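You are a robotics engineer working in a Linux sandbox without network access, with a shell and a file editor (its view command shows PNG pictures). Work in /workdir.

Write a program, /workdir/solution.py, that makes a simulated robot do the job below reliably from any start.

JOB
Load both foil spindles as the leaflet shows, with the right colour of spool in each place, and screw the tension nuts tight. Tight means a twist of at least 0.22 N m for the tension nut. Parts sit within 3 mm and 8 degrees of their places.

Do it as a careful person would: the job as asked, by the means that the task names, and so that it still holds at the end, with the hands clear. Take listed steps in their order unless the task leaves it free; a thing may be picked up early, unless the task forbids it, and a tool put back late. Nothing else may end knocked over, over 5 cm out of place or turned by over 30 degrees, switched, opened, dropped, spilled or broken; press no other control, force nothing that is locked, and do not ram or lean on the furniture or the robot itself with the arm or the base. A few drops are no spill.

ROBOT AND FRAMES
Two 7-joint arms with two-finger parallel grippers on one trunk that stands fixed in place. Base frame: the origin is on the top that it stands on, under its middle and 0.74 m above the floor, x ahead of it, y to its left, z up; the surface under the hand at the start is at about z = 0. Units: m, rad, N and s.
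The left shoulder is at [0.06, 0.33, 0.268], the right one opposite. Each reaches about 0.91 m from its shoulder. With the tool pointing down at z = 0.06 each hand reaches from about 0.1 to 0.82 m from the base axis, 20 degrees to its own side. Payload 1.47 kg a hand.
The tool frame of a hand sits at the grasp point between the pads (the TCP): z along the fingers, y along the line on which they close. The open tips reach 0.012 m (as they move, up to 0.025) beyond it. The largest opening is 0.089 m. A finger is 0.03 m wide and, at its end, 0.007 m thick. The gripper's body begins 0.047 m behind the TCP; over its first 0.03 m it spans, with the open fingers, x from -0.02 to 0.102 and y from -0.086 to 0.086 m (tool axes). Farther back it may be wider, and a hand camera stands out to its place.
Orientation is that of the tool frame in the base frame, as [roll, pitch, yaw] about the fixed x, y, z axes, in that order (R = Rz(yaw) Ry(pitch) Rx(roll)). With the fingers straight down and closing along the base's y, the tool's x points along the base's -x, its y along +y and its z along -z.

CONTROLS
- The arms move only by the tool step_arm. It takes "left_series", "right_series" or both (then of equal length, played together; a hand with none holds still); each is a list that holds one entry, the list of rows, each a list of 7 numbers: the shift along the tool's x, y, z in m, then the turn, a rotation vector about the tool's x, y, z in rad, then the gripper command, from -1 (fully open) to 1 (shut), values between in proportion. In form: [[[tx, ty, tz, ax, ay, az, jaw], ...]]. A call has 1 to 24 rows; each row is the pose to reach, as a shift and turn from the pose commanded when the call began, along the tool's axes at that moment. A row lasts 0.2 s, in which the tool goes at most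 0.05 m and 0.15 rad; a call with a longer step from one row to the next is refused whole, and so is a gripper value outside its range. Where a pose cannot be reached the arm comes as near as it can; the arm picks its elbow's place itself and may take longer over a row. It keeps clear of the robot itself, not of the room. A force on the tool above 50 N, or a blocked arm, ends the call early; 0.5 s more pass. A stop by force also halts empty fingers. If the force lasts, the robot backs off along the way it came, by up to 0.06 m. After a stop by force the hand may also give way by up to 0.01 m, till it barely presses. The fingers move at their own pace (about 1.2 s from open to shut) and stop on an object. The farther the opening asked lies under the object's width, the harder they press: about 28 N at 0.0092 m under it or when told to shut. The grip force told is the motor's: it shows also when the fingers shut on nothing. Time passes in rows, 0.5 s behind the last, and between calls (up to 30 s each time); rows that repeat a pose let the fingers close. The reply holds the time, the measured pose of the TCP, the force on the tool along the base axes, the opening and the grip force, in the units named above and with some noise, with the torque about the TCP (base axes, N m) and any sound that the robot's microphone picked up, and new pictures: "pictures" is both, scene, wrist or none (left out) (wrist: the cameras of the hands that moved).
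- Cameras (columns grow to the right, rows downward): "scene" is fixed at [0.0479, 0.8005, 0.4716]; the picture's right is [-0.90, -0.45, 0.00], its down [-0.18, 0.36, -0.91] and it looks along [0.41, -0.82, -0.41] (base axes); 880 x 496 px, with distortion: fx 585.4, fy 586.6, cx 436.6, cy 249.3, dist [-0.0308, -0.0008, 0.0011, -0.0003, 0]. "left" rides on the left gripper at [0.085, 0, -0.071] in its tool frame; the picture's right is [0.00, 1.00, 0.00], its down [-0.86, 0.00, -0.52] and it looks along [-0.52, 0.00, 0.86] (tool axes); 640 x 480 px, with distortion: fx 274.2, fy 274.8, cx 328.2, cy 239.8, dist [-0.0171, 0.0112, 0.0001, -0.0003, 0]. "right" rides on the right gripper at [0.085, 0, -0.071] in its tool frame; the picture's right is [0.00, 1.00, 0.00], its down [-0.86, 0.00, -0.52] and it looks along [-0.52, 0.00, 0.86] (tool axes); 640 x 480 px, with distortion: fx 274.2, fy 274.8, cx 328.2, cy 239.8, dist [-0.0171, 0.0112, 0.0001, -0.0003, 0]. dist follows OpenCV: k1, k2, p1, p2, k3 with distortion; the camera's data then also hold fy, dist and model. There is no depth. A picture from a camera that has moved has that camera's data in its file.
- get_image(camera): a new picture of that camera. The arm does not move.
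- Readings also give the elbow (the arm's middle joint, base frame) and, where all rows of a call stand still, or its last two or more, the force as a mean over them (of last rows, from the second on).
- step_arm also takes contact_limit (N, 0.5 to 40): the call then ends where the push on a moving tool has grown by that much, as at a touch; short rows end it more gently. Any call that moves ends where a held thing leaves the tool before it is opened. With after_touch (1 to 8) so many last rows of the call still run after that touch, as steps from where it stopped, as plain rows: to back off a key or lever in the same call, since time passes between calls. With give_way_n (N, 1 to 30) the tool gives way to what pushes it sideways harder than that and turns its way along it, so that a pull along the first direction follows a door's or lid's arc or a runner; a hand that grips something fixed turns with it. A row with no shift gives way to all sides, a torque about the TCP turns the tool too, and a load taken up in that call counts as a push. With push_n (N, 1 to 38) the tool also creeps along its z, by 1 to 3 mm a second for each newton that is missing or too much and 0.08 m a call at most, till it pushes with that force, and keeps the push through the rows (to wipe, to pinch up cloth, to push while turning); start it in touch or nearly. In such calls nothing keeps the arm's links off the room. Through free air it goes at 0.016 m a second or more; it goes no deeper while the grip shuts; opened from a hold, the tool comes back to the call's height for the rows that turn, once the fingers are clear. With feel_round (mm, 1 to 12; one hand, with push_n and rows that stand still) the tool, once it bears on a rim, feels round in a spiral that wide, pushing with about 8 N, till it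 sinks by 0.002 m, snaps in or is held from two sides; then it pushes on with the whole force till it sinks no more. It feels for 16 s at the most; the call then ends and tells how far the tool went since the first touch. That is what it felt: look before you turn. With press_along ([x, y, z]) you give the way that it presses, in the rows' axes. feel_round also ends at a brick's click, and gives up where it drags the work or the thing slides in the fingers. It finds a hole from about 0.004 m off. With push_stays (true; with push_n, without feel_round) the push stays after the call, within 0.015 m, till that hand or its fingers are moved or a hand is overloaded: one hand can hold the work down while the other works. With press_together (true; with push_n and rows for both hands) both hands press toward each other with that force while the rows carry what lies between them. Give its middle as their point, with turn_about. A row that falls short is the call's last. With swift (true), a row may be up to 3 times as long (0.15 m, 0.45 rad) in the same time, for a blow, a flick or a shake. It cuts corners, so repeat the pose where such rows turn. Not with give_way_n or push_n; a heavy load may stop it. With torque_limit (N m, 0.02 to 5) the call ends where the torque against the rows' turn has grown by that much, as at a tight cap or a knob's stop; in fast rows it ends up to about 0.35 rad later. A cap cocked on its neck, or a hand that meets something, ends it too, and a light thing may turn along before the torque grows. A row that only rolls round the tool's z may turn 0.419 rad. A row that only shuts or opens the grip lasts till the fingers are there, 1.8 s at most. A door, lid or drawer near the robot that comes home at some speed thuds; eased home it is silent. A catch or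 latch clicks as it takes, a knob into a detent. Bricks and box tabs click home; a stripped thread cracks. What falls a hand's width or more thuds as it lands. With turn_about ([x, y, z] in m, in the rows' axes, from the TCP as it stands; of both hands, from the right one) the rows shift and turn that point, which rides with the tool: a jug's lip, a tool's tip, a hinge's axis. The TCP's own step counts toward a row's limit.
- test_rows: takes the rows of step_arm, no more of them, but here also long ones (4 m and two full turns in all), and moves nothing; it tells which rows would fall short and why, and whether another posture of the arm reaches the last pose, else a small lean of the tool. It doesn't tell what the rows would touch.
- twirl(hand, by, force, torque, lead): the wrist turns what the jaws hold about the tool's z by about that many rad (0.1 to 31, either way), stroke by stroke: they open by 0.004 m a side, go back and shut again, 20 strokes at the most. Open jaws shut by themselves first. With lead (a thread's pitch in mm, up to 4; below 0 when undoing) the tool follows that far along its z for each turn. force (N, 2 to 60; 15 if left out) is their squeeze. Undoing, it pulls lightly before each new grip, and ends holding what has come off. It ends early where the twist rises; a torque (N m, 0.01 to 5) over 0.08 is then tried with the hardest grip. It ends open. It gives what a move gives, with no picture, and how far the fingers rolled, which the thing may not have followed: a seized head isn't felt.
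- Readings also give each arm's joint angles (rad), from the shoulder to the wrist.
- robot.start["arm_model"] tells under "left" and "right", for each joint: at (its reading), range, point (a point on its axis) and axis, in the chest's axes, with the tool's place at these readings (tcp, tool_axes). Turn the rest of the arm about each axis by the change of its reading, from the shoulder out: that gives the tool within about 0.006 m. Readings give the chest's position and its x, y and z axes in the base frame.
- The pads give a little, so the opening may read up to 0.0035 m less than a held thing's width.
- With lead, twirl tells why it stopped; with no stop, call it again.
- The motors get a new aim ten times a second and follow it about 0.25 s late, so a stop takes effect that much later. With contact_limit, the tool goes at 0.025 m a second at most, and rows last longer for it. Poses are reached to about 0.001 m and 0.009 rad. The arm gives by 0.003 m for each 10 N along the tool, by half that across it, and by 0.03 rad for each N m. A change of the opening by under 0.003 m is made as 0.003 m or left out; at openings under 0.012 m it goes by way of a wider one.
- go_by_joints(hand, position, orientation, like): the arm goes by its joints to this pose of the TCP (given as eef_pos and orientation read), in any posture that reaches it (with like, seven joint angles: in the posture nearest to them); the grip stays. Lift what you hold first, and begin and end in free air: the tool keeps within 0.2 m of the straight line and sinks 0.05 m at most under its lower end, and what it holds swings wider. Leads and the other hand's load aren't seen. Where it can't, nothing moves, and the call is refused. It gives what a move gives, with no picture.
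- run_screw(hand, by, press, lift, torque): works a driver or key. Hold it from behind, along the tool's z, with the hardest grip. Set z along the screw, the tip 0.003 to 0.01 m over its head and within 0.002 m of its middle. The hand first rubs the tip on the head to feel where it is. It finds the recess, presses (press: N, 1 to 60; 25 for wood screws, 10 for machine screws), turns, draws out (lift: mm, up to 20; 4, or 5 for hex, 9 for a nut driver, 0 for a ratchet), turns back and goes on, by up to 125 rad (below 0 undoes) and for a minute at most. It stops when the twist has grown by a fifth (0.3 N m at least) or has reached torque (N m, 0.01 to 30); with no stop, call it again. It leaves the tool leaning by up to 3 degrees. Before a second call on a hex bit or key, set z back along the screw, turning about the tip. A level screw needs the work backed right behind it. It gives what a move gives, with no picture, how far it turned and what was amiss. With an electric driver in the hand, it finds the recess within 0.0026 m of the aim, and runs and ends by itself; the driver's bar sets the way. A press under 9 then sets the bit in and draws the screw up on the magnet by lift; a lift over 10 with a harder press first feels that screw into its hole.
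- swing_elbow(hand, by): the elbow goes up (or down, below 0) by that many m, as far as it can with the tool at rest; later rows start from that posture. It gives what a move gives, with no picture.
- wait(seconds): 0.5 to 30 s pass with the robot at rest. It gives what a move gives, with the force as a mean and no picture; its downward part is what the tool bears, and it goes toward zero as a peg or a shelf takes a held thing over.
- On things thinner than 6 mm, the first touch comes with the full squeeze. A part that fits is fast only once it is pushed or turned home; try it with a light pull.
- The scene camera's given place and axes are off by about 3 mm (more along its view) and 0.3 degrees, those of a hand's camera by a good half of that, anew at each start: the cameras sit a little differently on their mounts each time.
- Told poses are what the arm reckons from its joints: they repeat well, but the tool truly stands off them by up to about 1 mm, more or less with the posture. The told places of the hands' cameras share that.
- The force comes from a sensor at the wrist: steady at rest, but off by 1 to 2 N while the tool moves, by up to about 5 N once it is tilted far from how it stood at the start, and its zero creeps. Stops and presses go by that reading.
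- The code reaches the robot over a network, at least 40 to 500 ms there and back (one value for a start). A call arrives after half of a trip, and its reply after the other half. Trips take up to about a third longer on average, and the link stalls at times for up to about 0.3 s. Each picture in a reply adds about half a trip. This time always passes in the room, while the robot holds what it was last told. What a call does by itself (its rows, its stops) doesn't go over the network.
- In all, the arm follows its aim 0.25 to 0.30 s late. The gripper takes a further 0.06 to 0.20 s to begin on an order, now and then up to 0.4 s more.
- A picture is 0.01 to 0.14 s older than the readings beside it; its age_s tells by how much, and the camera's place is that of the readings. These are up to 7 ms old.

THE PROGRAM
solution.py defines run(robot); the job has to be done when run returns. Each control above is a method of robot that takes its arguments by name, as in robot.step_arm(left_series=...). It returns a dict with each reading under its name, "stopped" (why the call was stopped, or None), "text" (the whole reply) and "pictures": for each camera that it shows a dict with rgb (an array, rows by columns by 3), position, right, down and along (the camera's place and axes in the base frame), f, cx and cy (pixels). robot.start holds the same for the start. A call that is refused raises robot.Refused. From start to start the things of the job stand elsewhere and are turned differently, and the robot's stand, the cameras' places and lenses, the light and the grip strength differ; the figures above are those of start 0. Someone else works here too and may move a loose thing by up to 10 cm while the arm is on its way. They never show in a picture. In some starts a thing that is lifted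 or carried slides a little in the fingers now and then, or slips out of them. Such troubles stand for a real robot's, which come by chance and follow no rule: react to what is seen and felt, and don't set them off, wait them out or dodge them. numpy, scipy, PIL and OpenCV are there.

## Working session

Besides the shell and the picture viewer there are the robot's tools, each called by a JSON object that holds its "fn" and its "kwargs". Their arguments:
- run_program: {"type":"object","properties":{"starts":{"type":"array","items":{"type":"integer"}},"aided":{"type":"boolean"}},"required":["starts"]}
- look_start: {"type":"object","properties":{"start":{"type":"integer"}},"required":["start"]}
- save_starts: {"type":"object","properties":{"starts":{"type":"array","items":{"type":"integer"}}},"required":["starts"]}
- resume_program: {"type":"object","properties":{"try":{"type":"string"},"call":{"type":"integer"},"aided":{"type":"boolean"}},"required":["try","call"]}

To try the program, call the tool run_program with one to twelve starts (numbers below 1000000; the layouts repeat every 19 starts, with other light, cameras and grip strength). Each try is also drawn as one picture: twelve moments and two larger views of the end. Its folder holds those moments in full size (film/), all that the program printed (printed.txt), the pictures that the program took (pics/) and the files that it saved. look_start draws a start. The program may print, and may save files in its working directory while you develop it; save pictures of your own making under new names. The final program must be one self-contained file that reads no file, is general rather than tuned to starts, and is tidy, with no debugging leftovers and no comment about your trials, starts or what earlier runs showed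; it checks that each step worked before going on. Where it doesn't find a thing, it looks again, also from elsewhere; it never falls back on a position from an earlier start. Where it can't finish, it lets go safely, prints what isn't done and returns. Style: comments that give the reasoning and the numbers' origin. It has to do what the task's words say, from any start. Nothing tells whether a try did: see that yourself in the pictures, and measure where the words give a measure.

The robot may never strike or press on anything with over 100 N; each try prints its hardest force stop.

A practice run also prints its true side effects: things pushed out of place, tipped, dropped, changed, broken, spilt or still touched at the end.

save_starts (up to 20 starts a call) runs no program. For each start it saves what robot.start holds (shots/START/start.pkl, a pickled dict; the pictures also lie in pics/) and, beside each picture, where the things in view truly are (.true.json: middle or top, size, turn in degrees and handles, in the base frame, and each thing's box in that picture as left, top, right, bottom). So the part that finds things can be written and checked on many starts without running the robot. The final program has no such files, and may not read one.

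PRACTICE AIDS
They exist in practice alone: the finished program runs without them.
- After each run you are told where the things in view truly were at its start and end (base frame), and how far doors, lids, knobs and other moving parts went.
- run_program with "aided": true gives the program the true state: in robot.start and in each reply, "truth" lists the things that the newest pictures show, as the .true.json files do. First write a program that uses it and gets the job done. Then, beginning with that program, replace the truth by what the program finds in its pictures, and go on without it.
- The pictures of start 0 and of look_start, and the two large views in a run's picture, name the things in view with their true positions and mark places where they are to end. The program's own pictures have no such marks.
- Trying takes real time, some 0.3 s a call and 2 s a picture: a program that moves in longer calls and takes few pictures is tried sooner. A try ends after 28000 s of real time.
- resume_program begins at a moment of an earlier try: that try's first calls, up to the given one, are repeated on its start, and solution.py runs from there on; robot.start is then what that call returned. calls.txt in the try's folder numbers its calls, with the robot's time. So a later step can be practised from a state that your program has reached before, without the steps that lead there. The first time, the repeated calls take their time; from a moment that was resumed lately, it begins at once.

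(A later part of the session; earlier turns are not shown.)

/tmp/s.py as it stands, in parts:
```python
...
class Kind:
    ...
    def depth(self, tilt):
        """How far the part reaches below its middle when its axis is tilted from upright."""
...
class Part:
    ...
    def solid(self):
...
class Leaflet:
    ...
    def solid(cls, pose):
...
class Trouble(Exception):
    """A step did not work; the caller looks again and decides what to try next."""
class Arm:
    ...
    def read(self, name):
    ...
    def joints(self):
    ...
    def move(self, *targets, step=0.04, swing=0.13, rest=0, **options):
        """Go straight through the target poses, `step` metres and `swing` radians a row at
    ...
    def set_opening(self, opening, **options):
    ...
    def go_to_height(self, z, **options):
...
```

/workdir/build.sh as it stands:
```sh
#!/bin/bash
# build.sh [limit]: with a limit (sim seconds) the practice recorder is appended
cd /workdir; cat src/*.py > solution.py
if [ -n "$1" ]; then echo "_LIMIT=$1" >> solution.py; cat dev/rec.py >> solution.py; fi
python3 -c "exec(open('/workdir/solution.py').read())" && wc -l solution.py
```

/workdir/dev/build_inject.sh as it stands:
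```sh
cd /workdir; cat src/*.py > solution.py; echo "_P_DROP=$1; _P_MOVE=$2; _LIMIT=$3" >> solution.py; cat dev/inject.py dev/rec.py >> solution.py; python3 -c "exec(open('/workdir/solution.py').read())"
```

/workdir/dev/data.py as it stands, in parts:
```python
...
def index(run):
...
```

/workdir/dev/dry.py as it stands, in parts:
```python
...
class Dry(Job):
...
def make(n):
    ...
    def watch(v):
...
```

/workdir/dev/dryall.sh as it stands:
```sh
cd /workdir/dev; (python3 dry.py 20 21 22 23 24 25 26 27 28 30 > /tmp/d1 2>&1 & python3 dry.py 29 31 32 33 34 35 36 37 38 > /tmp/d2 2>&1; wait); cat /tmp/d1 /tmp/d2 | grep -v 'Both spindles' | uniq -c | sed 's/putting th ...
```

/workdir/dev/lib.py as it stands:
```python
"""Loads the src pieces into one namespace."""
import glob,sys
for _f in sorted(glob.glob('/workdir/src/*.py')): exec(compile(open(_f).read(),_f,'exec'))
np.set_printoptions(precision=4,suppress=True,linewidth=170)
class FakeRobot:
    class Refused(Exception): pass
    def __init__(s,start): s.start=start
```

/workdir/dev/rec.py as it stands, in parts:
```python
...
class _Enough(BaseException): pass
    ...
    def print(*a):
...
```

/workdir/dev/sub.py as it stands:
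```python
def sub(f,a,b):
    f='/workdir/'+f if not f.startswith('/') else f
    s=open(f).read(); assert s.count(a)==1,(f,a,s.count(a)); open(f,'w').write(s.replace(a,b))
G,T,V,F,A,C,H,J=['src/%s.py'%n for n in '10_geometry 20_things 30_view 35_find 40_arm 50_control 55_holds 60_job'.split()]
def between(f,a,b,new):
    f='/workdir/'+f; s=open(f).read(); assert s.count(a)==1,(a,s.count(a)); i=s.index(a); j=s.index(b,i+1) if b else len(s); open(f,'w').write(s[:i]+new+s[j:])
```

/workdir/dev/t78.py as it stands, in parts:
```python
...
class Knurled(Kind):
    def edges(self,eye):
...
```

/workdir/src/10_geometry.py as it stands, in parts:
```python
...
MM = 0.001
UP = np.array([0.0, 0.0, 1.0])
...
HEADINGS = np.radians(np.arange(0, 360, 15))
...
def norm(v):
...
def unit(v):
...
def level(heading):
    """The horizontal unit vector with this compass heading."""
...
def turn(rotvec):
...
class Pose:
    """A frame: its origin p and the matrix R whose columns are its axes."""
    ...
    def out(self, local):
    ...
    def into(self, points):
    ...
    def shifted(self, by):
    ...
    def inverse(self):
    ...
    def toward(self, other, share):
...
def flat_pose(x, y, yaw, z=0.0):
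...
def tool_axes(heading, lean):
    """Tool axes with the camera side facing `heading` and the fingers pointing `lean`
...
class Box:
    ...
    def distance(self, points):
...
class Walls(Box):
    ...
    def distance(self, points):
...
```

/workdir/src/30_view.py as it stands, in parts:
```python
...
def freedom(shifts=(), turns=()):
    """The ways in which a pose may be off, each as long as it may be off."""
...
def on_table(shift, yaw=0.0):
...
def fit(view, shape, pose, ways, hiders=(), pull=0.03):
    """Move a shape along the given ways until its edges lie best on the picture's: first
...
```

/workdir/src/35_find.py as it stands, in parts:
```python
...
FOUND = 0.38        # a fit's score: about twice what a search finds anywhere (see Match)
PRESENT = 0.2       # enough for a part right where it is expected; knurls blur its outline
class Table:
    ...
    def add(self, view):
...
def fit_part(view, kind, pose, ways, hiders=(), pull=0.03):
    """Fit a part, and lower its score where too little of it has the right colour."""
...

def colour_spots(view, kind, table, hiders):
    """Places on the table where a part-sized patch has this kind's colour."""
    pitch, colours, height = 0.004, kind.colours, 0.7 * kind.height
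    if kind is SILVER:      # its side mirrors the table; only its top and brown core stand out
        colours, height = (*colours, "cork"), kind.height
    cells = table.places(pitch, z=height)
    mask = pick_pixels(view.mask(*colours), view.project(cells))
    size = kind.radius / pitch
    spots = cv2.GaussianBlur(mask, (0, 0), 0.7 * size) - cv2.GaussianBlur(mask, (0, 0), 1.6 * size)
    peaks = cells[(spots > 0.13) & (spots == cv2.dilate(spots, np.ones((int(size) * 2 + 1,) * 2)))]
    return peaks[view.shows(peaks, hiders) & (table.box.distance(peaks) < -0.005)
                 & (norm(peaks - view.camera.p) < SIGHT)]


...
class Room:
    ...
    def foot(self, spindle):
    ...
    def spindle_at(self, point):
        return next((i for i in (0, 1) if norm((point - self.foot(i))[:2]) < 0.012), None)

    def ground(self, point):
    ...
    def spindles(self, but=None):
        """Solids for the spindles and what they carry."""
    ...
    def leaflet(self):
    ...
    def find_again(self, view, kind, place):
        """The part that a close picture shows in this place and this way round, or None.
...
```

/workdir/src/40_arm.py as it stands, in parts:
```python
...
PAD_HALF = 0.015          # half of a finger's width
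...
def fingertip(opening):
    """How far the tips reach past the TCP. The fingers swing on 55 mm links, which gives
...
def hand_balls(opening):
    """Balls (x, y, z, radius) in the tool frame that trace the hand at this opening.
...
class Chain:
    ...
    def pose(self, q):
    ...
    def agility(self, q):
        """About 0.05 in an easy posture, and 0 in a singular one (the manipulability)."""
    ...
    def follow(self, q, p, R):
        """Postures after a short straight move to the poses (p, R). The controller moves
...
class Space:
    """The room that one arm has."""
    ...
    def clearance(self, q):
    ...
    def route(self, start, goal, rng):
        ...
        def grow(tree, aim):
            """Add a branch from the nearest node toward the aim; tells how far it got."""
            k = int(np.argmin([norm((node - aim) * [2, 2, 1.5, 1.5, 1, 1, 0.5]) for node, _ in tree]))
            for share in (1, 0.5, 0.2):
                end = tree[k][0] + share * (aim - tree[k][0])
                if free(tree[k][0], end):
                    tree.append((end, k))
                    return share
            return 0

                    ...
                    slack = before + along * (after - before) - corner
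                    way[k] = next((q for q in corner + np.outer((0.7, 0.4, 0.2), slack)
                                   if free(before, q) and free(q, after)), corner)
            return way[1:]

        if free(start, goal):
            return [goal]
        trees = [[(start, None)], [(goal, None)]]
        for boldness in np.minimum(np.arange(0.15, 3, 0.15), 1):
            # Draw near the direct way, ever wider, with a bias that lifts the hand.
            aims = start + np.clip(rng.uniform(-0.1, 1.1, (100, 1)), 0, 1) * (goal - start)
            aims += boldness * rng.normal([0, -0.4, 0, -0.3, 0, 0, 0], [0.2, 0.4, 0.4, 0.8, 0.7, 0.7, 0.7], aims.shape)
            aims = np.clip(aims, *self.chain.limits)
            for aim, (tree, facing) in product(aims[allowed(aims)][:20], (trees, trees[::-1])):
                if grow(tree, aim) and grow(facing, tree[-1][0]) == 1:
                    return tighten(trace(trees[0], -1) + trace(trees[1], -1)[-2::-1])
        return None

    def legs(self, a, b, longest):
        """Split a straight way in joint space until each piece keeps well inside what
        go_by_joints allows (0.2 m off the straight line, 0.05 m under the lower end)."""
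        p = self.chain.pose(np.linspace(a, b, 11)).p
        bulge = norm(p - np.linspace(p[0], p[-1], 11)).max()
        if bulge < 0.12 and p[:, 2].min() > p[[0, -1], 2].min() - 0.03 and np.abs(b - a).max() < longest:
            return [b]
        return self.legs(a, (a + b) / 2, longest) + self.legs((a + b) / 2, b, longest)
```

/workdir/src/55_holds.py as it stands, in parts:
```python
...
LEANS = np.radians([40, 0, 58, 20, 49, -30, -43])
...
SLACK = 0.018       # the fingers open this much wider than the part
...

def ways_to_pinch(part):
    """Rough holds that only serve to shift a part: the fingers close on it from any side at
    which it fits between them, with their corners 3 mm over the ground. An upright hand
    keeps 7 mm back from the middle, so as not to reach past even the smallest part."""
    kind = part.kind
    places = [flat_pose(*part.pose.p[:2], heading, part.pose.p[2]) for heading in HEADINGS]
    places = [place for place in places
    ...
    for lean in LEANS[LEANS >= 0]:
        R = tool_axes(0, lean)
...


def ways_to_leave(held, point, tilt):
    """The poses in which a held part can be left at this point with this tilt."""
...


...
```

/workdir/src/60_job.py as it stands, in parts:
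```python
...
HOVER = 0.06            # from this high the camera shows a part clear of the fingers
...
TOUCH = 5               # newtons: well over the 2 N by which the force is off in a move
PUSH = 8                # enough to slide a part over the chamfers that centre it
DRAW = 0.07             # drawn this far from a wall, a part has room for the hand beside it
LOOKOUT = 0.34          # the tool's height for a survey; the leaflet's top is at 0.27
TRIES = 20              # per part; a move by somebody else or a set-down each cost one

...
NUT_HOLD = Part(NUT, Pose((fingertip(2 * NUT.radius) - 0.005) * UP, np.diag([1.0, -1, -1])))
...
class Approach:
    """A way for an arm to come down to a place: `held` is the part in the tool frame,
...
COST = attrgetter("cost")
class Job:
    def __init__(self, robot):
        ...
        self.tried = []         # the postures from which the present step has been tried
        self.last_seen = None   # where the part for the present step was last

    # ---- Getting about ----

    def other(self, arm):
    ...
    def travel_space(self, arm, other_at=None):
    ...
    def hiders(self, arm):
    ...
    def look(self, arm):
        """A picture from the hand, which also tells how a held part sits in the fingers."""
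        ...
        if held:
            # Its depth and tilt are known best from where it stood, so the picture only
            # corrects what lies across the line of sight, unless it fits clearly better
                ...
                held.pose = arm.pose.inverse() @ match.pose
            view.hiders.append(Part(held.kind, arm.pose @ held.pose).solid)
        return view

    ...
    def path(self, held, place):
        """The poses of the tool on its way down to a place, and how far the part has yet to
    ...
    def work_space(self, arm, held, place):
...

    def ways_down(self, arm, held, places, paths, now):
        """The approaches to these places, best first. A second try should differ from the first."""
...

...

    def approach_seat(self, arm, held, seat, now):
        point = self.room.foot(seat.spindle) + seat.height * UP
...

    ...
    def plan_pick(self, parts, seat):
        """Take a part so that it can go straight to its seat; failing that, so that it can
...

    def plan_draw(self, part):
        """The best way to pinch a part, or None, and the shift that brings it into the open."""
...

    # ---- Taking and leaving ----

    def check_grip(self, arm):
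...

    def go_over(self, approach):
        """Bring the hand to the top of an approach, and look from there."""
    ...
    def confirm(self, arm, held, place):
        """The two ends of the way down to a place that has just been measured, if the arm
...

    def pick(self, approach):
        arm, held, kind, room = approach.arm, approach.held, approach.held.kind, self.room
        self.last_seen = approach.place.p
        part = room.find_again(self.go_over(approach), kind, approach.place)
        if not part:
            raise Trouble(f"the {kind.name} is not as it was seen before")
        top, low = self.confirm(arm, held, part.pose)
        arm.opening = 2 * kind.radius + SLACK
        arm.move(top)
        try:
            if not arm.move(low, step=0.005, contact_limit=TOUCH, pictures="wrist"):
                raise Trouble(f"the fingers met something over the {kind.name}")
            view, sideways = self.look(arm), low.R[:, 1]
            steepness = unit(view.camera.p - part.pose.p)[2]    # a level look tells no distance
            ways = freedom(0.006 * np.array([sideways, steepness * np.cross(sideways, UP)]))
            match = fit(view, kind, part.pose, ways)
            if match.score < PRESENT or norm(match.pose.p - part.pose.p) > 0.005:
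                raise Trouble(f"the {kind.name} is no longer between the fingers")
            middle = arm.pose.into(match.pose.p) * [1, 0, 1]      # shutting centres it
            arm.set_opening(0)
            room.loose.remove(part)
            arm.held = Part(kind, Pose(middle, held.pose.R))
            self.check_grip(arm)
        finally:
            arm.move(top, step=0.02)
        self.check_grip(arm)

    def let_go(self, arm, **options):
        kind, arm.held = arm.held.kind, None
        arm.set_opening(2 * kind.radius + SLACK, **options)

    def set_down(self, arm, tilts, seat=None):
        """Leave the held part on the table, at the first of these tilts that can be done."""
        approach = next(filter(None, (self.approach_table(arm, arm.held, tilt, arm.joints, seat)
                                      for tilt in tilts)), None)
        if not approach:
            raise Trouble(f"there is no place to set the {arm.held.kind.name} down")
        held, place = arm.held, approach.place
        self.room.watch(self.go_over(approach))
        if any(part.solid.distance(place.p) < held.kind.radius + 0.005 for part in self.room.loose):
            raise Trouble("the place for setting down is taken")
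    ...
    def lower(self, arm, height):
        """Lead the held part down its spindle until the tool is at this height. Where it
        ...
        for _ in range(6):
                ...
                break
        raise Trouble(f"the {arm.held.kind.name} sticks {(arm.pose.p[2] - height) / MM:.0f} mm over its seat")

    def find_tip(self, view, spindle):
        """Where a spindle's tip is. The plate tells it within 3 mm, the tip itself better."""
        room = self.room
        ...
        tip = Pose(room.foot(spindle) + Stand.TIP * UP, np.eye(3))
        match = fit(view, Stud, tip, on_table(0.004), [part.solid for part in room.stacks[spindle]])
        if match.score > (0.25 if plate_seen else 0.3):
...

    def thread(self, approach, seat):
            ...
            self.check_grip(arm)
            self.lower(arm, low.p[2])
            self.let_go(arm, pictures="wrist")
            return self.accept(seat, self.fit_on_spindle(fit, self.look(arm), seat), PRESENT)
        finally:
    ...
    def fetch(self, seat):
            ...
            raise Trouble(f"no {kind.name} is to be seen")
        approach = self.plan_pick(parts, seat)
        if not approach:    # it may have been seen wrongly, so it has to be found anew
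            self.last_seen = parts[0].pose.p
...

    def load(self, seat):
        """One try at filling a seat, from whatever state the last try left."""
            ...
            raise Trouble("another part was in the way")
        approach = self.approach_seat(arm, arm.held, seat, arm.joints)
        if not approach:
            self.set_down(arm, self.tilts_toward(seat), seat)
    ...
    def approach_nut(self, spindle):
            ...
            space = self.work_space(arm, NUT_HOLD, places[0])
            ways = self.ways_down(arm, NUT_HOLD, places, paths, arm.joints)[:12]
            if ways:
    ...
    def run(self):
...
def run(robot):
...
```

```bash
cd /workdir/dev && cp -r ../src /tmp/src_before_032 && python3 - <<'E'
from sub import *
# ---- vision ----
sub(F,'''def colour_spots(view''','''def fit_held(view, tool, held):
    """Fit the part in the hand. Its depth and tilt are known best from where it stood, so the
    picture only corrects what lies across the line of sight, unless it fits clearly better
    with the part slid along the pads, or even swivelled right round between them."""
    pose, (x, y, z) = tool @ held.pose, tool.R.T

    def slid(slide, swing, swivel=0.0):
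        return fit(view, held.kind, Pose(pose.p, turn(swivel * y) @ pose.R),
                   freedom([slide * x, 0.0007 * y, slide * z], [swing * y]))

    across = unit(np.cross(y, pose.p - view.camera.p))
    match = fit(view, held.kind, pose, freedom([0.002 * across, 0.0007 * y]))
    for other in (slid(0.004, 0.07), slid(0.012, 0.35)):
        match = other if other.score > match.score + 0.1 else match
    if match.score < FOUND:
        other = max((slid(0.012, 0.35, swivel) for swivel in (-1.3, -0.65, 0.65, 1.3)), key=attrgetter("score"))
        match = other if other.score > max(match.score + 0.2, FOUND) else match
    return match


def colour_spots(view''')
sub(F,"norm((point - self.foot(i))[:2]) < 0.012), None)","norm((point - self.foot(i))[:2]) < 0.009), None)")
between(J,'''            # Its depth and tilt are known best''','''            view.hiders.append(Part(held''','''            match, axis = fit_held(view, arm.pose, held), held.pose.R[:, 2]
            if match.score > PRESENT:
                held.pose = arm.pose.inverse() @ match.pose
            if axis @ held.pose.R[:, 2] < np.cos(0.4):
                self.regrip = True
                raise Trouble(f"the {held.kind.name} has turned in the fingers")
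''')
sub(J,'''        self.last_seen = None   # where the part for the present step was last
''','''        self.last_seen = None   # where the part for the present step was last
        self.misses = 0         # how many tries in a row at taking a part have failed
        self.regrip = False     # whether the held part has to be set down and taken anew
''')
sub(J,"TRIES = 20 ","TRIES = 30 ")
# ---- planning ----
between(J,"    def ways_down(","    def approach_seat",'''    def ways_down(self, arm, space, held, places, paths, now):
        """The approaches to these places, best first. A second try should differ from the first."""
        options = space.options(paths, now, need=0.004, enough=0.016)
        return sorted((Approach(cost + 2 * sum(np.abs(q - old).max() < 0.5 for old in self.tried),
                                arm, held, places[index], q) for cost, index, q in options), key=COST)

    def approach(self, arm, held, places, now, longest_fall=0.0):
        """The best way down to one of these places, or None. Leaning far back costs extra,
        since the camera then looks nearly level and tells distances badly."""
        if not places:
            return None
        paths, falls = zip(*(self.path(held, place) for place in places))
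        space, lean = self.work_space(arm, held, places[0]), paths[0][0].R[2, 0]
        for best in self.ways_down(arm, space, held, places, paths, now) if falls[0] <= longest_fall else ():
            best.cost += 20 * falls[0] + 5 * max(-0.4 - lean, 0)
            return best
        return None

''')
sub(J,"ways = self.ways_down(arm, NUT_HOLD, places","ways = self.ways_down(arm, space, NUT_HOLD, places")
between(J,"    def plan_draw(","    # ---- Taking and leaving",'''    def way_out(self, part):
        """The shift along the ground that brings a part farthest from everything else."""
        space = self.space(self.arms[0], None, work=part.pose.p)
        shifts = DRAW * np.array([level(heading) for heading in HEADINGS])
        track = part.pose.p * [1, 1, 0.5] + np.linspace(shifts / 4, shifts, 4)
        gaps = np.min([solid.distance(track) for solid in (*space.solids, *space.trunk, *space.chain.column)], 0)
        return shifts[gaps.sum(0).argmax()]

    def plan_pinch(self, part, shift):
        """The best way to pinch a part and draw it by this shift, or None. The fingers must be
        free when nearly shut too, so that they catch nothing else. Only where there is no
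        room for their whole width do they take it by their edges."""
        hand, ways = np.r_[hand_balls(2 * part.kind.radius + SLACK), hand_balls(0.02)], []
        for past in (PAD_HALF, 0.006):
            for (held, places), arm in product(ways_to_pinch(part, past), self.arms):
                paths = [(top, low, low.shifted(shift), low.shifted(shift + HOVER * UP))
                         for (top, low), _ in (self.path(held, place) for place in places)]
                ways += self.ways_down(arm, self.space(arm, hand, part.pose.p), held, places, paths, arm.joints)
            if ways:
                return min(ways, key=COST)
        return None

''')
between(H,"def ways_to_pinch(","def ways_to_leave",'''def ways_to_pinch(part, past):
    """Rough holds that only serve to shift a part: the fingers close on it from any side at
    which it fits between them. Their corners stay 3 mm over the ground and reach so far
    `past` its middle."""
    kind = part.kind
    places = [flat_pose(*part.pose.p[:2], heading, part.pose.p[2]) for heading in HEADINGS]
    places = [place for place in places
              if np.abs(place.into(part.pose.out(kind.circles[:, :3]))[:, 1]).max() < kind.radius + SLACK / 4]
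    for lean in LEANS[LEANS >= 0]:
        R = tool_axes(0, lean)
        tips = np.array([past - PAD_HALF * np.cos(lean), 0, PAD_HALF * np.sin(lean) + 3 * MM - kind.depth(part.tilt)])
        yield Part(kind, Pose(tips - fingertip(0.02) * R[:, 2], R).inverse()), places


''')
# ---- taking ----
between(J,"    def pick(self, approach):","    def let_go",'''    def pick(self, approach):
        arm, held, kind, room = approach.arm, approach.held, approach.held.kind, self.room
        self.last_seen = approach.place.p
        above = self.go_over(approach)
        self.misses += 1
        part = room.find_again(above, kind, approach.place)
        if not part:
            raise Trouble(f"the {kind.name} is not as it was seen before")
        top, low = self.confirm(arm, held, part.pose)
        arm.opening = 2 * kind.radius + SLACK
        arm.move(top)
        try:
            if not arm.move(low, step=0.005, contact_limit=TOUCH, pictures="wrist"):
                raise Trouble(f"the fingers met something over the {kind.name}")
            middle = self.between_fingers(arm, part, above.camera.p)
            if norm(middle - part.pose.p) > 0.0015:
                arm.move(low.shifted((middle - part.pose.p) * [1, 1, 0]), contact_limit=TOUCH)
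            middle = arm.pose.into(middle) * [1, 0, 1]      # shutting centres it
            arm.set_opening(0)
            room.loose.remove(part)
            arm.held, self.regrip = Part(kind, Pose(middle, held.pose.R)), False
            self.check_grip(arm)
        finally:
            arm.move(top, step=0.02)
        self.misses = 0
        self.check_grip(arm)

    def between_fingers(self, arm, part, first_eye):
        """Where a part is, seen just before the fingers shut. A level look tells no distance
        by itself, but it tells where on the first look's line of sight the part lies."""
        view, sideways = self.look(arm), arm.pose.R[:, 1]
        steepness = unit(view.camera.p - part.pose.p)[2]
        ways = [sideways, steepness * np.cross(sideways, UP), (1 - steepness) * unit(part.pose.p - first_eye)]
        match = fit(view, part.kind, part.pose, freedom(0.006 * np.array(ways)), self.room.spindles())
        if match.score < PRESENT or norm(match.pose.p - part.pose.p) > 0.005:
            raise Trouble(f"the {part.kind.name} is no longer between the fingers")
        return match.pose.p

    def draw_out(self, part):
        """Pinch a part that lies against something, perhaps askew, and draw it into the open."""
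        kind, room, shift = part.kind, self.room, self.way_out(part)
        approach = self.plan_pinch(part, shift)
        view = approach and self.go_over(approach)
        # It may have been seen wrongly, so whatever comes of this, it has to be found anew.
        self.last_seen, self.misses = part.pose.p, 0
        room.loose.remove(part)
        room.tumbled.add(kind)
        if not approach:
            raise Trouble(f"no way to take the {kind.name}")
        arm, askew = approach.arm, freedom(0.005 * np.eye(3), 0.3 * part.pose.R.T[:2])
        match = fit_part(view, kind, part.pose, askew, room.leaflet() + room.spindles())
        if match.score < PRESENT:
            raise Trouble(f"the {kind.name} is not as it was seen before")
        top, low = self.confirm(arm, approach.held, approach.place.shifted((match.pose.p - part.pose.p) * [1, 1, 0]))
        arm.opening = 2 * kind.radius + SLACK
        arm.move(top)
        if not arm.move(low, step=0.005, contact_limit=TOUCH):
            arm.move(top, step=0.02)
            raise Trouble(f"the fingers met something over the {kind.name}")
        arm.set_opening(0)
        step_down = room.ground(part.pose.p) - room.ground(part.pose.p + shift)
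        if arm.move(low.shifted(0.002 * UP), low.shifted(0.002 * UP + shift), step=0.005, contact_limit=PUSH):
            arm.go_to_height(low.p[2] - step_down, step=0.005, contact_limit=TOUCH)
        arm.set_opening(2 * kind.radius + SLACK)
        arm.go_to_height(top.p[2], step=0.02)
        room.watch(self.look(arm))

''')
sub(J,'''                break
        raise Trouble(f"the {arm.held.kind.name} sticks''','''                break
        self.regrip = True
        raise Trouble(f"the {arm.held.kind.name} sticks''')
sub(J,'''        """Where a spindle's tip is. The plate tells it within 3 mm, the tip itself better."""''','''        """Where a spindle's tip is. The plate tells it within 3 mm, the tip itself better. In a
        level look its height is left free too, lest an error there pass for distance."""''')
sub(J,'''        match = fit(view, Stud, tip, on_table(0.004), [part''','''        ways = freedom(np.diag([0.004, 0.004, 0.002 * (1 - unit(view.camera.p - tip.p)[2])]))
        match = fit(view, Stud, tip, ways, [part''')
sub(J,'''            self.lower(arm, low.p[2])
''','''            self.lower(arm, low.p[2])
            self.look(arm)      # a part that has swivelled on the tip has gone down beside it
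''')
between(J,"        approach = self.plan_pick(parts, seat)\n","    def load(",'''        approach = self.misses < 4 and self.plan_pick(parts, seat)
        if not approach:
            self.draw_out(parts[-1])
            raise Trouble(f"the {kind.name} had to be drawn into the open")
        self.pick(approach)

''')
sub(J,"        approach = self.approach_seat(arm, arm.held, seat, arm.joints)\n","        approach = not self.regrip and self.approach_seat(arm, arm.held, seat, arm.joints)\n")
E
awk 'length>120' ../src/*.py; time bash dryall.sh | head -80
```

```text
 1 == 20 1
 1 r l58/2.9 l l58/3.2 lrl r58/2.4 lll r-30/5.0 lll N2.1r N2.2 | cpu 39 sim 677 calls 322
 1 == 21 2
 1 r l58/1.7 rrrrrrrrrrrrl N2.2r N2.3 | cpu 27 sim 633 calls 307
 1 == 22 3
 1  l40/1.6 rlllrllllr r40/2.4 rrr N5.1r N2.4 | cpu 28 sim 648 calls 313
 1 == 23 4
 1  l58/1.5  r40/1.8 r r40/1.8 rr r20/1.3 rrrrrrrr N2.5r N2.1 | cpu 28 sim 585 calls 278
 1 == 24 5
 1  l40/1.5  r40/1.6 rrrrrllllllll N2.2l N2.2 | cpu 24 sim 603 calls 292
 1 == 25 6
 1 rlrrrrrrlllrrll N2.5r N2.2 | cpu 20 sim 634 calls 303
 1 == 26 7
 1  l40/1.5  r58/2.2 rllrl l58/1.3 lllr r58/1.1 rr N2.4r N2.2 | cpu 34 sim 635 calls 304
 1 == 27 8
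 1 r r58/1.7 rrrrrrrrrrrrr N2.3r N2.2 | cpu 22 sim 585 calls 281
 1 == 28 9
 5 silver spool right: no silver spool is to be seen
 1 Not done: silver spool right spindle; putting the end cone on the left spindle; putting the end cone on the right spindle; putting the tension spring on the left spindle; putting the tension spring on the right spindle; putting the tension nut on the l
 1 rrr r58/1.7 rrrrl | cpu 14 sim 283 calls 139
 1 == 30 11
 1 lrl r58/1.7 lllllllllrr N2.2r N2.2 | cpu 28 sim 639 calls 309
 1 == 29 10
 5 tension spring right: no free way for the left arm
 5 clearing the left hand: no free way for the left arm
 1 Not done: tension spring right spindle; putting the tension nut on the left spindle; tightening the tension nut on the left spindle; putting the tension nut on the right spindle; tightening the tension nut on the right spindle
 1  r49/2.1  l40/4.4 l r49/4.5  l58/1.6  l40/1.9 lrrrr r40/1.8 r l58/3.2  l58/5.2  | cpu 132 sim 457 calls 226
 1 == 31 12
 1 rrlllrrrlllllll N2.2r N2.2 | cpu 20 sim 601 calls 286
 1 == 32 13
 1 r r58/1.5 r r58/1.5 rrrrrrrrrrr N2.2r N2.1 | cpu 24 sim 580 calls 282
 1 == 33 14
 1 rrr l40/3.2 lrr r40/2.9 lllllll N2.2l N2.3 | cpu 28 sim 604 calls 290
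 1 == 34 15
 1 rrrrrrrrlllrlrr N2.1 r0/1.0  N3.0 | cpu 19 sim 588 calls 280
 1 == 35 16
 1 llllrrrrlllllrr N2.2r N2.3 | cpu 27 sim 625 calls 304
 1 == 36 17
 1 ll r40/1.7  l40/2.0 lrr r58/0.9 rrrrrrr N4.8 r40/1.9  N2.4 | cpu 32 sim 627 calls 301
 1 == 37 18
 1 l r49/2.8 lrrrll l0/0.5 llllll N2.3r N2.2 | cpu 33 sim 643 calls 314
 1 == 38 0
 1 lrllrrrrrllrrrl N2.2r N2.2 | cpu 25 sim 636 calls 305
real	5m41.083s
user	9m59.587s
sys	0m0.364s
```

```bash
cd /workdir/dev && cat > t95.py <<'E'
from dry import *
sim,job=make(29); orig=Space.route; L=[]
def route(s,a,b,rng):
    t=time.time(); w=orig(s,a,b,rng); L.append((s,a,b,w))
    if w is None or len(w)>2 or time.time()-t>2: print(len(L),'route',a.round(2),b.round(2),w and len(w),'%.1fs'%(time.time()-t),s.chain.pose(a).p.round(2),s.chain.pose(b).p.round(2),s.chain.agility(np.array([a,b])),flush=True)
    if w is None and sum(x[3] is None for x in L)>=2:
        pickle.dump(L,open('/tmp/routes.pkl','wb')); os._exit(0)
    return w
Space.route=route
job.run()
E
timeout 500 python3 t95.py; grep -c "no free way" ../runs/0[23]*/printed.txt | grep -v ':0'
```

```text
3 route [ 1.   -0.8   0.    1.3   0.    2.64  0.  ] [ 2.52 -0.19  0.11  2.83 -0.77  1.15  2.67] 4 2.3s [ 0.06 -0.33  0.6 ] [-0.03 -0.12  0.09] [0.0286 0.0235]
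4 route [ 2.51 -0.19  0.12  2.83 -0.76  1.15  2.67] [ 1.6   0.33 -0.5   1.81 -0.23  1.81  2.67] 5 3.8s [-0.03 -0.12  0.09] [ 0.28 -0.04  0.21] [0.0235 0.0674]
6 route [-1.4  -0.8   0.    2.3   0.    1.64  0.  ] [ 0.5   0.02  0.65  2.57  1.23  0.68 -2.25] 4 1.0s [0.1  0.57 0.36] [ 0.14 -0.07  0.09] [0.0555 0.024 ]
9 route [ 1.25  0.1  -0.39  2.43  0.58  1.2  -2.67] [ 0.74  0.32 -0.01  1.74  0.57  1.52 -2.31] 3 0.1s [0.18 0.04 0.09] [ 0.32 -0.08  0.21] [0.045  0.0776]
12 route [ 1.11  0.52  0.16  1.87  0.47  1.45 -2.61] [ 0.59 -0.12 -0.18  2.31  0.3   1.75 -2.79] 3 0.2s [0.07 0.09 0.09] [ 0.23 -0.17  0.21] [0.0799 0.0554]
14 route [-1.4  -0.8   0.    2.3   0.    1.64  0.  ] [ 0.89  0.83  0.32  1.49  1.23  0.64 -2.01] 3 0.6s [0.1  0.57 0.36] [ 0.27 -0.37  0.11] [0.0555 0.0628]
16 route [ 0.44  0.08  0.21  2.17  1.03  1.32 -2.22] [ 1.32  0.25  0.18  2.29  1.35  0.48 -2.07] 3 2.1s [ 0.29 -0.08  0.23] [ 0.04 -0.19  0.09] [0.0638 0.0345]
17 route [ 1.32  0.25  0.18  2.29  1.35  0.48 -2.07] [ 0.91  0.52  0.09  1.46  0.53  1.58 -2.25] 5 2.1s [ 0.04 -0.19  0.09] [ 0.24 -0.17  0.21] [0.0345 0.0763]
21 route [ 1.   -0.8   0.    1.3   0.    2.64  0.  ] [ 2.59 -0.35  0.06  2.85  0.54  1.23 -2.67] 3 1.2s [ 0.06 -0.33  0.6 ] [-0.14 -0.34  0.1 ] [0.0286 0.0239]
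22 route [ 2.59 -0.35  0.06  2.85  0.54  1.22 -2.67] [ 0.81 -0.31 -0.33  2.39  0.23  1.66 -2.67] 3 1.7s [-0.14 -0.34  0.1 ] [ 0.23 -0.17  0.23] [0.0239 0.0496]
29 route [ 0.31 -0.2   0.12  2.33  0.57  1.49 -2.39] [ 2.68  0.31  0.32  2.46  2.2  -0.97 -0.39] 7 3.4s [ 0.28 -0.09  0.23] [-0.14 -0.11  0.1 ] [0.0559 0.0289]
30 route [ 2.68  0.31  0.33  2.46  2.2  -0.97 -0.39] [ 0.29 -0.51 -0.09  2.58  0.41  1.62 -2.49] 4 4.5s [-0.14 -0.11  0.1 ] [ 0.22 -0.19  0.23] [0.0289 0.0415]
34 route [-1.4  -0.8   0.    2.3   0.    1.64  0.  ] [ 2.58  0.65 -0.11  1.73 -0.5   1.63  2.67] None 8.7s [0.1  0.57 0.36] [-0.17 -0.02  0.09] [0.0555 0.0837]
..... putting the tension spring on the right spindle: no free way for the left arm
35 route [-1.4  -0.8   0.    2.3   0.    1.64  0.  ] [ 2.58  0.65 -0.11  1.73 -0.5   1.63  2.67] 5 7.1s [0.1  0.57 0.36] [-0.17 -0.02  0.09] [0.0555 0.0837]
36 route [ 2.58  0.65 -0.11  1.73 -0.5   1.63  2.67] [ 0.94  0.17 -0.18  2.46 -1.44 -0.87  0.63] None 8.2s [-0.17 -0.02  0.09] [ 0.2  -0.13  0.21] [0.0837 0.025 ]
../runs/028_start213494/printed.txt:2
../runs/028_start91476/printed.txt:3
../runs/030_start115901/printed.txt:1
../runs/031_start397699/printed.txt:7
../runs/031_start461593/printed.txt:2
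../runs/031_start698640/printed.txt:2
```

```bash
cd /workdir/dev && cat > t96.py <<'E'
from dry import *
import inspect,textwrap
L=pickle.load(open('/tmp/routes.pkl','rb'))
src=open('../src/40_arm.py').read(); src=textwrap.dedent(src[src.index('    def route('):src.index('    def legs(')])
def variant(name):
    s=src
    if 'nodes' in name:
        s=s.replace('''        aims += boldness''','''        nodes = [tree[rng.integers(len(tree))][0] for tree in trees * 25]
        aims[1::2] = nodes
        aims += boldness''')
    if 'long' in name: s=s.replace("0.15, 3, 0.15","0.15, 6, 0.15")
    if 'fine' in name: s=s.replace("(1, 0.5, 0.2)","(1, 0.5, 0.2, 0.07)")
    if 'near' in name: s=s.replace("aims += boldness *","aims += boldness * rng.uniform(0.2,1,(100,1)) *")
    d={}; exec(s,lib.__dict__,d); return d['route']
for name in sys.argv[1:]:
    f=variant(name); out=[]
    for i in (34,36,30):
        s,a,b,_=L[i-1]; ok=0; t=time.time(); ln=[]
        for seed in range(6):
            w=f(s,a,b,np.random.default_rng(seed)); ok+=w is not None; ln+=[len(w)] if w else []
        out.append('%d/6 %.1fs %s'%(ok,(time.time()-t)/6,ln))
    print(name,out,flush=True)
E
(timeout 570 python3 t96.py base nodes+near fine > /tmp/o0 2>&1 &) ; timeout 570 python3 t96.py nodes long nodes+fine > /tmp/o1 2>&1; sleep 20; cat /tmp/o0 /tmp/o1; python3 - <<'E'
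from dry import *
L=pickle.load(open('/tmp/routes.pkl','rb')); s,a,b,w=L[34]
for q in [a,*w]: print(q.round(2), s.chain.pose(q).p.round(2))
E
```

```text
base ['0/6 8.5s []', '0/6 7.5s []', '6/6 4.4s [6, 5, 4, 4, 5, 4]']
nodes+near ['1/6 8.5s [5]', '0/6 7.8s []', '4/6 7.0s [6, 5, 5, 4]']
fine ['0/6 9.0s []', '0/6 9.0s []', '6/6 5.0s [5, 4, 3, 6, 5, 5]']
nodes ['5/6 6.2s [6, 5, 5, 5, 4]', '4/6 6.4s [6, 6, 6, 6]', '6/6 3.9s [5, 4, 5, 4, 4, 3]']
long ['1/6 17.4s [5]', '3/6 15.0s [5, 11, 6]', '6/6 4.1s [6, 5, 4, 4, 5, 4]']
nodes+fine ['4/6 7.2s [4, 7, 5, 5]', '3/6 7.7s [5, 7, 6]', '5/6 6.5s [7, 9, 4, 5, 8]']
[-1.4  -0.8   0.    2.3   0.    1.64  0.  ] [0.1  0.57 0.36]
[ 1.02 -0.73 -0.1   1.68 -0.29  1.49  1.4 ] [0.31 0.15 0.65]
[ 2.11 -0.8  -0.17  1.36 -0.45  1.43  1.95] [0.14 0.09 0.81]
[ 2.73 -0.75  0.08  1.25  0.26  1.96  1.68] [-0.1   0.36  0.71]
[ 2.64  0.03 -0.02  1.76  0.14  1.96  2.97] [-0.25  0.19  0.32]
[ 2.58  0.65 -0.11  1.73 -0.5   1.63  2.67] [-0.17 -0.02  0.09]
```

```bash
cd /workdir/dev && python3 - <<'E'
s=open('t96.py').read()
s=s.replace("    d={};","""    if 'high' in name: s=s.replace("        aims = np.clip(aims,","        aims[::4, 1:4] = rng.normal([-0.7, 0, 1.3], 0.2, (25, 3))\\n        aims = np.clip(aims,")
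    d={};""")
open('t96.py','w').write(s)
E
(timeout 570 python3 t96.py nodes+long high > /tmp/o0 2>&1 &) ; timeout 570 python3 t96.py nodes+high nodes+high+long > /tmp/o1 2>&1; sleep 100; cat /tmp/o0 /tmp/o1
```

```text
nodes+long ['6/6 5.5s [6, 5, 5, 5, 5, 4]', '6/6 7.2s [6, 6, 5, 6, 6, 8]', '6/6 3.6s [5, 4, 5, 4, 4, 3]']
high ['4/6 6.6s [5, 6, 4, 5]', '2/6 6.4s [5, 7]', '5/6 5.1s [6, 5, 6, 6, 5]']
nodes+high ['4/6 5.2s [4, 6, 5, 5]', '6/6 4.5s [6, 8, 6, 6, 6, 5]', '6/6 3.5s [5, 4, 5, 7, 5, 4]']
nodes+high+long ['6/6 7.6s [4, 6, 5, 5, 4, 5]', '6/6 4.8s [6, 8, 6, 6, 6, 5]', '6/6 3.6s [5, 4, 5, 7, 5, 4]']
```

```bash
cd /workdir/dev && python3 - <<'E'
from sub import *
sub(A,"np.arange(0.15, 3, 0.15)","np.arange(0.15, 6, 0.15)")
sub(A,'''            # Draw near the direct way, ever wider, with a bias that lifts the hand.
''','''            # Draw near the direct way, ever wider, with a bias that lifts the hand. Every other
            # aim lies near a node instead, so that the trees can also spread far from that way.
''')
sub(A,'''            aims += boldness''','''            aims[1::2] = [tree[rng.integers(len(tree))][0] for tree in trees * 25]
            aims += boldness''')
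E
timeout 500 python3 dry.py 29; cd .. && ./build.sh
```

```text
== 29 10
..... putting the blue spool on the right spindle: no free way for the left arm
..... putting the blue spool on the right spindle: no free way for the left arm
..... Both spindles are loaded and tight.
 r49/2.1  l40/4.4 l r49/4.5  l58/1.6  l40/1.9  l40/2.3  r40/2.8 lrrrr r40/1.8 r l58/3.2 l N2.2 r-30/2.1  N2.7 | cpu 121 sim 728 calls 349
2062 solution.py
```

```bash
cd /workdir && cat dev/rec.py && cat > dev/inject.py <<'E'

# Practice only: provoke the rare cases (a part that lands on its side, a part led beside the tip).
_pick, _find_tip, _fetch, _draw = Job.pick, Job.find_tip, Job.fetch, Job.draw_out
def _luck(self):
    if not hasattr(self,'luck'):
        self.luck=np.random.default_rng(int(abs(self.robot.start['left_eef_pos'][0])*1e4))
    return self.luck
def _pick2(self, approach):
    _pick(self, approach)
    arm, kind = approach.arm, approach.held.kind
    if kind not in self.dropped and _luck(self).random() < _P_DROP:
        self.dropped.add(kind)
        lean = np.arcsin(arm.aim.R[2,0])
        for a in (1.2, 1.0, 0.8, 0.6):
            goal = Pose(arm.aim.p+0.01*UP, arm.aim.R @ turn([0, (-a if lean>0.1 else a), 0]))
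            q, sp, ok = arm.joints[None], self.travel_space(arm), True
            for s in np.linspace(0,1,14):
                P = arm.aim.toward(goal,s); q,fine = arm.chain.follow(q,P.p[None],P.R[None]); ok &= bool(fine[0] and sp.clearance(q)[0]>0.003)
            if ok:
                arm.move(goal); break
        print('','INJECT drop', kind.name, a, ok)
        arm.set_opening(2*kind.radius+0.02); arm.set_opening(0)
        self.misses=4
        self.check_grip(arm)
def _fetch2(self, seat):
    if _luck(self).random()<0.08: self.misses=4; print('','INJECT draw')
    return _fetch(self, seat)
def _draw2(self, part):
    print('','DRAW',part.kind.name,part.pose.p.round(3),round(np.degrees(part.tilt)),self.way_out(part).round(3),max(a.reply['time_s'] for a in self.arms))
    _draw(self, part)
    print('','DRAWN',[(p.pose.p.round(3),round(np.degrees(p.tilt))) for p in self.room.loose if p.kind is part.kind])
def _find_tip2(self, view, spindle):
    tip=_find_tip(self,view,spindle)
    arm=next(a for a in self.arms if a.held)
    if arm.held.kind not in self.moves and _luck(self).random()<_P_MOVE:
        self.moves.add(arm.held.kind); d=_luck(self).choice([-1,1,1])*_luck(self).uniform(0.007,0.016)
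        print('','INJECT tip off',arm.held.kind.name,round(d,4),arm.reply['time_s']); tip=tip+d*np.cross(arm.pose.R[:,1],UP)
    return tip
Job.dropped, Job.moves = set(), set()
Job.pick, Job.find_tip, Job.fetch, Job.draw_out = _pick2, _find_tip2, _fetch2, _draw2
E
bash dev/build_inject.sh 0.2 0.25 4000; python3 -c "
import random; random.seed(99); print([random.randrange(1000,52000)*19+l for l in (1,2,3,5,6,7,10,11,16,17)], 461593%19, 494391%19)"
```

```text
import pickle as _pickle, builtins as _builtins
class _Rec:
    """Practice only: records every call and reply."""
    def __init__(s,robot):
        s._r=robot; s.start=robot.start; s.Refused=robot.Refused; s._f=open('log.pkl','wb'); s._n=-1; s._put('start',{},robot.start)
    def _put(s,name,kw,r):
        r=dict(r); s._n+=1; s._t=r.get('time_s',0)
        if r.get('pictures'): r['pictures']={c:{**{k:v for k,v in p.items() if k!='rgb'},'sum':int(p['rgb'].astype('int64').sum())} for c,p in r['pictures'].items()}
        _pickle.dump((name,kw,r),s._f); s._f.flush()
    def __getattr__(s,name):
        def f(**kw):
            if s._t>_LIMIT: raise _Enough()
            try: r=getattr(s._r,name)(**kw)
            except s.Refused as e: s._put(name,kw,{'refused':str(e)}); raise
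            s._put(name,kw,r); return r
        return f
class _Enough(BaseException): pass
_run=run
def run(robot):
    global print
    rec=_Rec(robot)
    def print(*a):
        import sys,traceback
        e=sys.exc_info()[1]
        with open('notes.txt','a') as f:
            if e and not isinstance(e,(Trouble,_Enough)): traceback.print_exc(file=f)
            _builtins.print(f"[{rec._n}]",*a,file=f)
        if not e or isinstance(e,_Enough): _builtins.print(str(a[0])[:100])
    try: _run(rec)
    except _Enough: print('cut off')
[522026, 493109, 268131, 765401, 241629, 305717, 328349, 184919, 965197, 126823] 7 11
```

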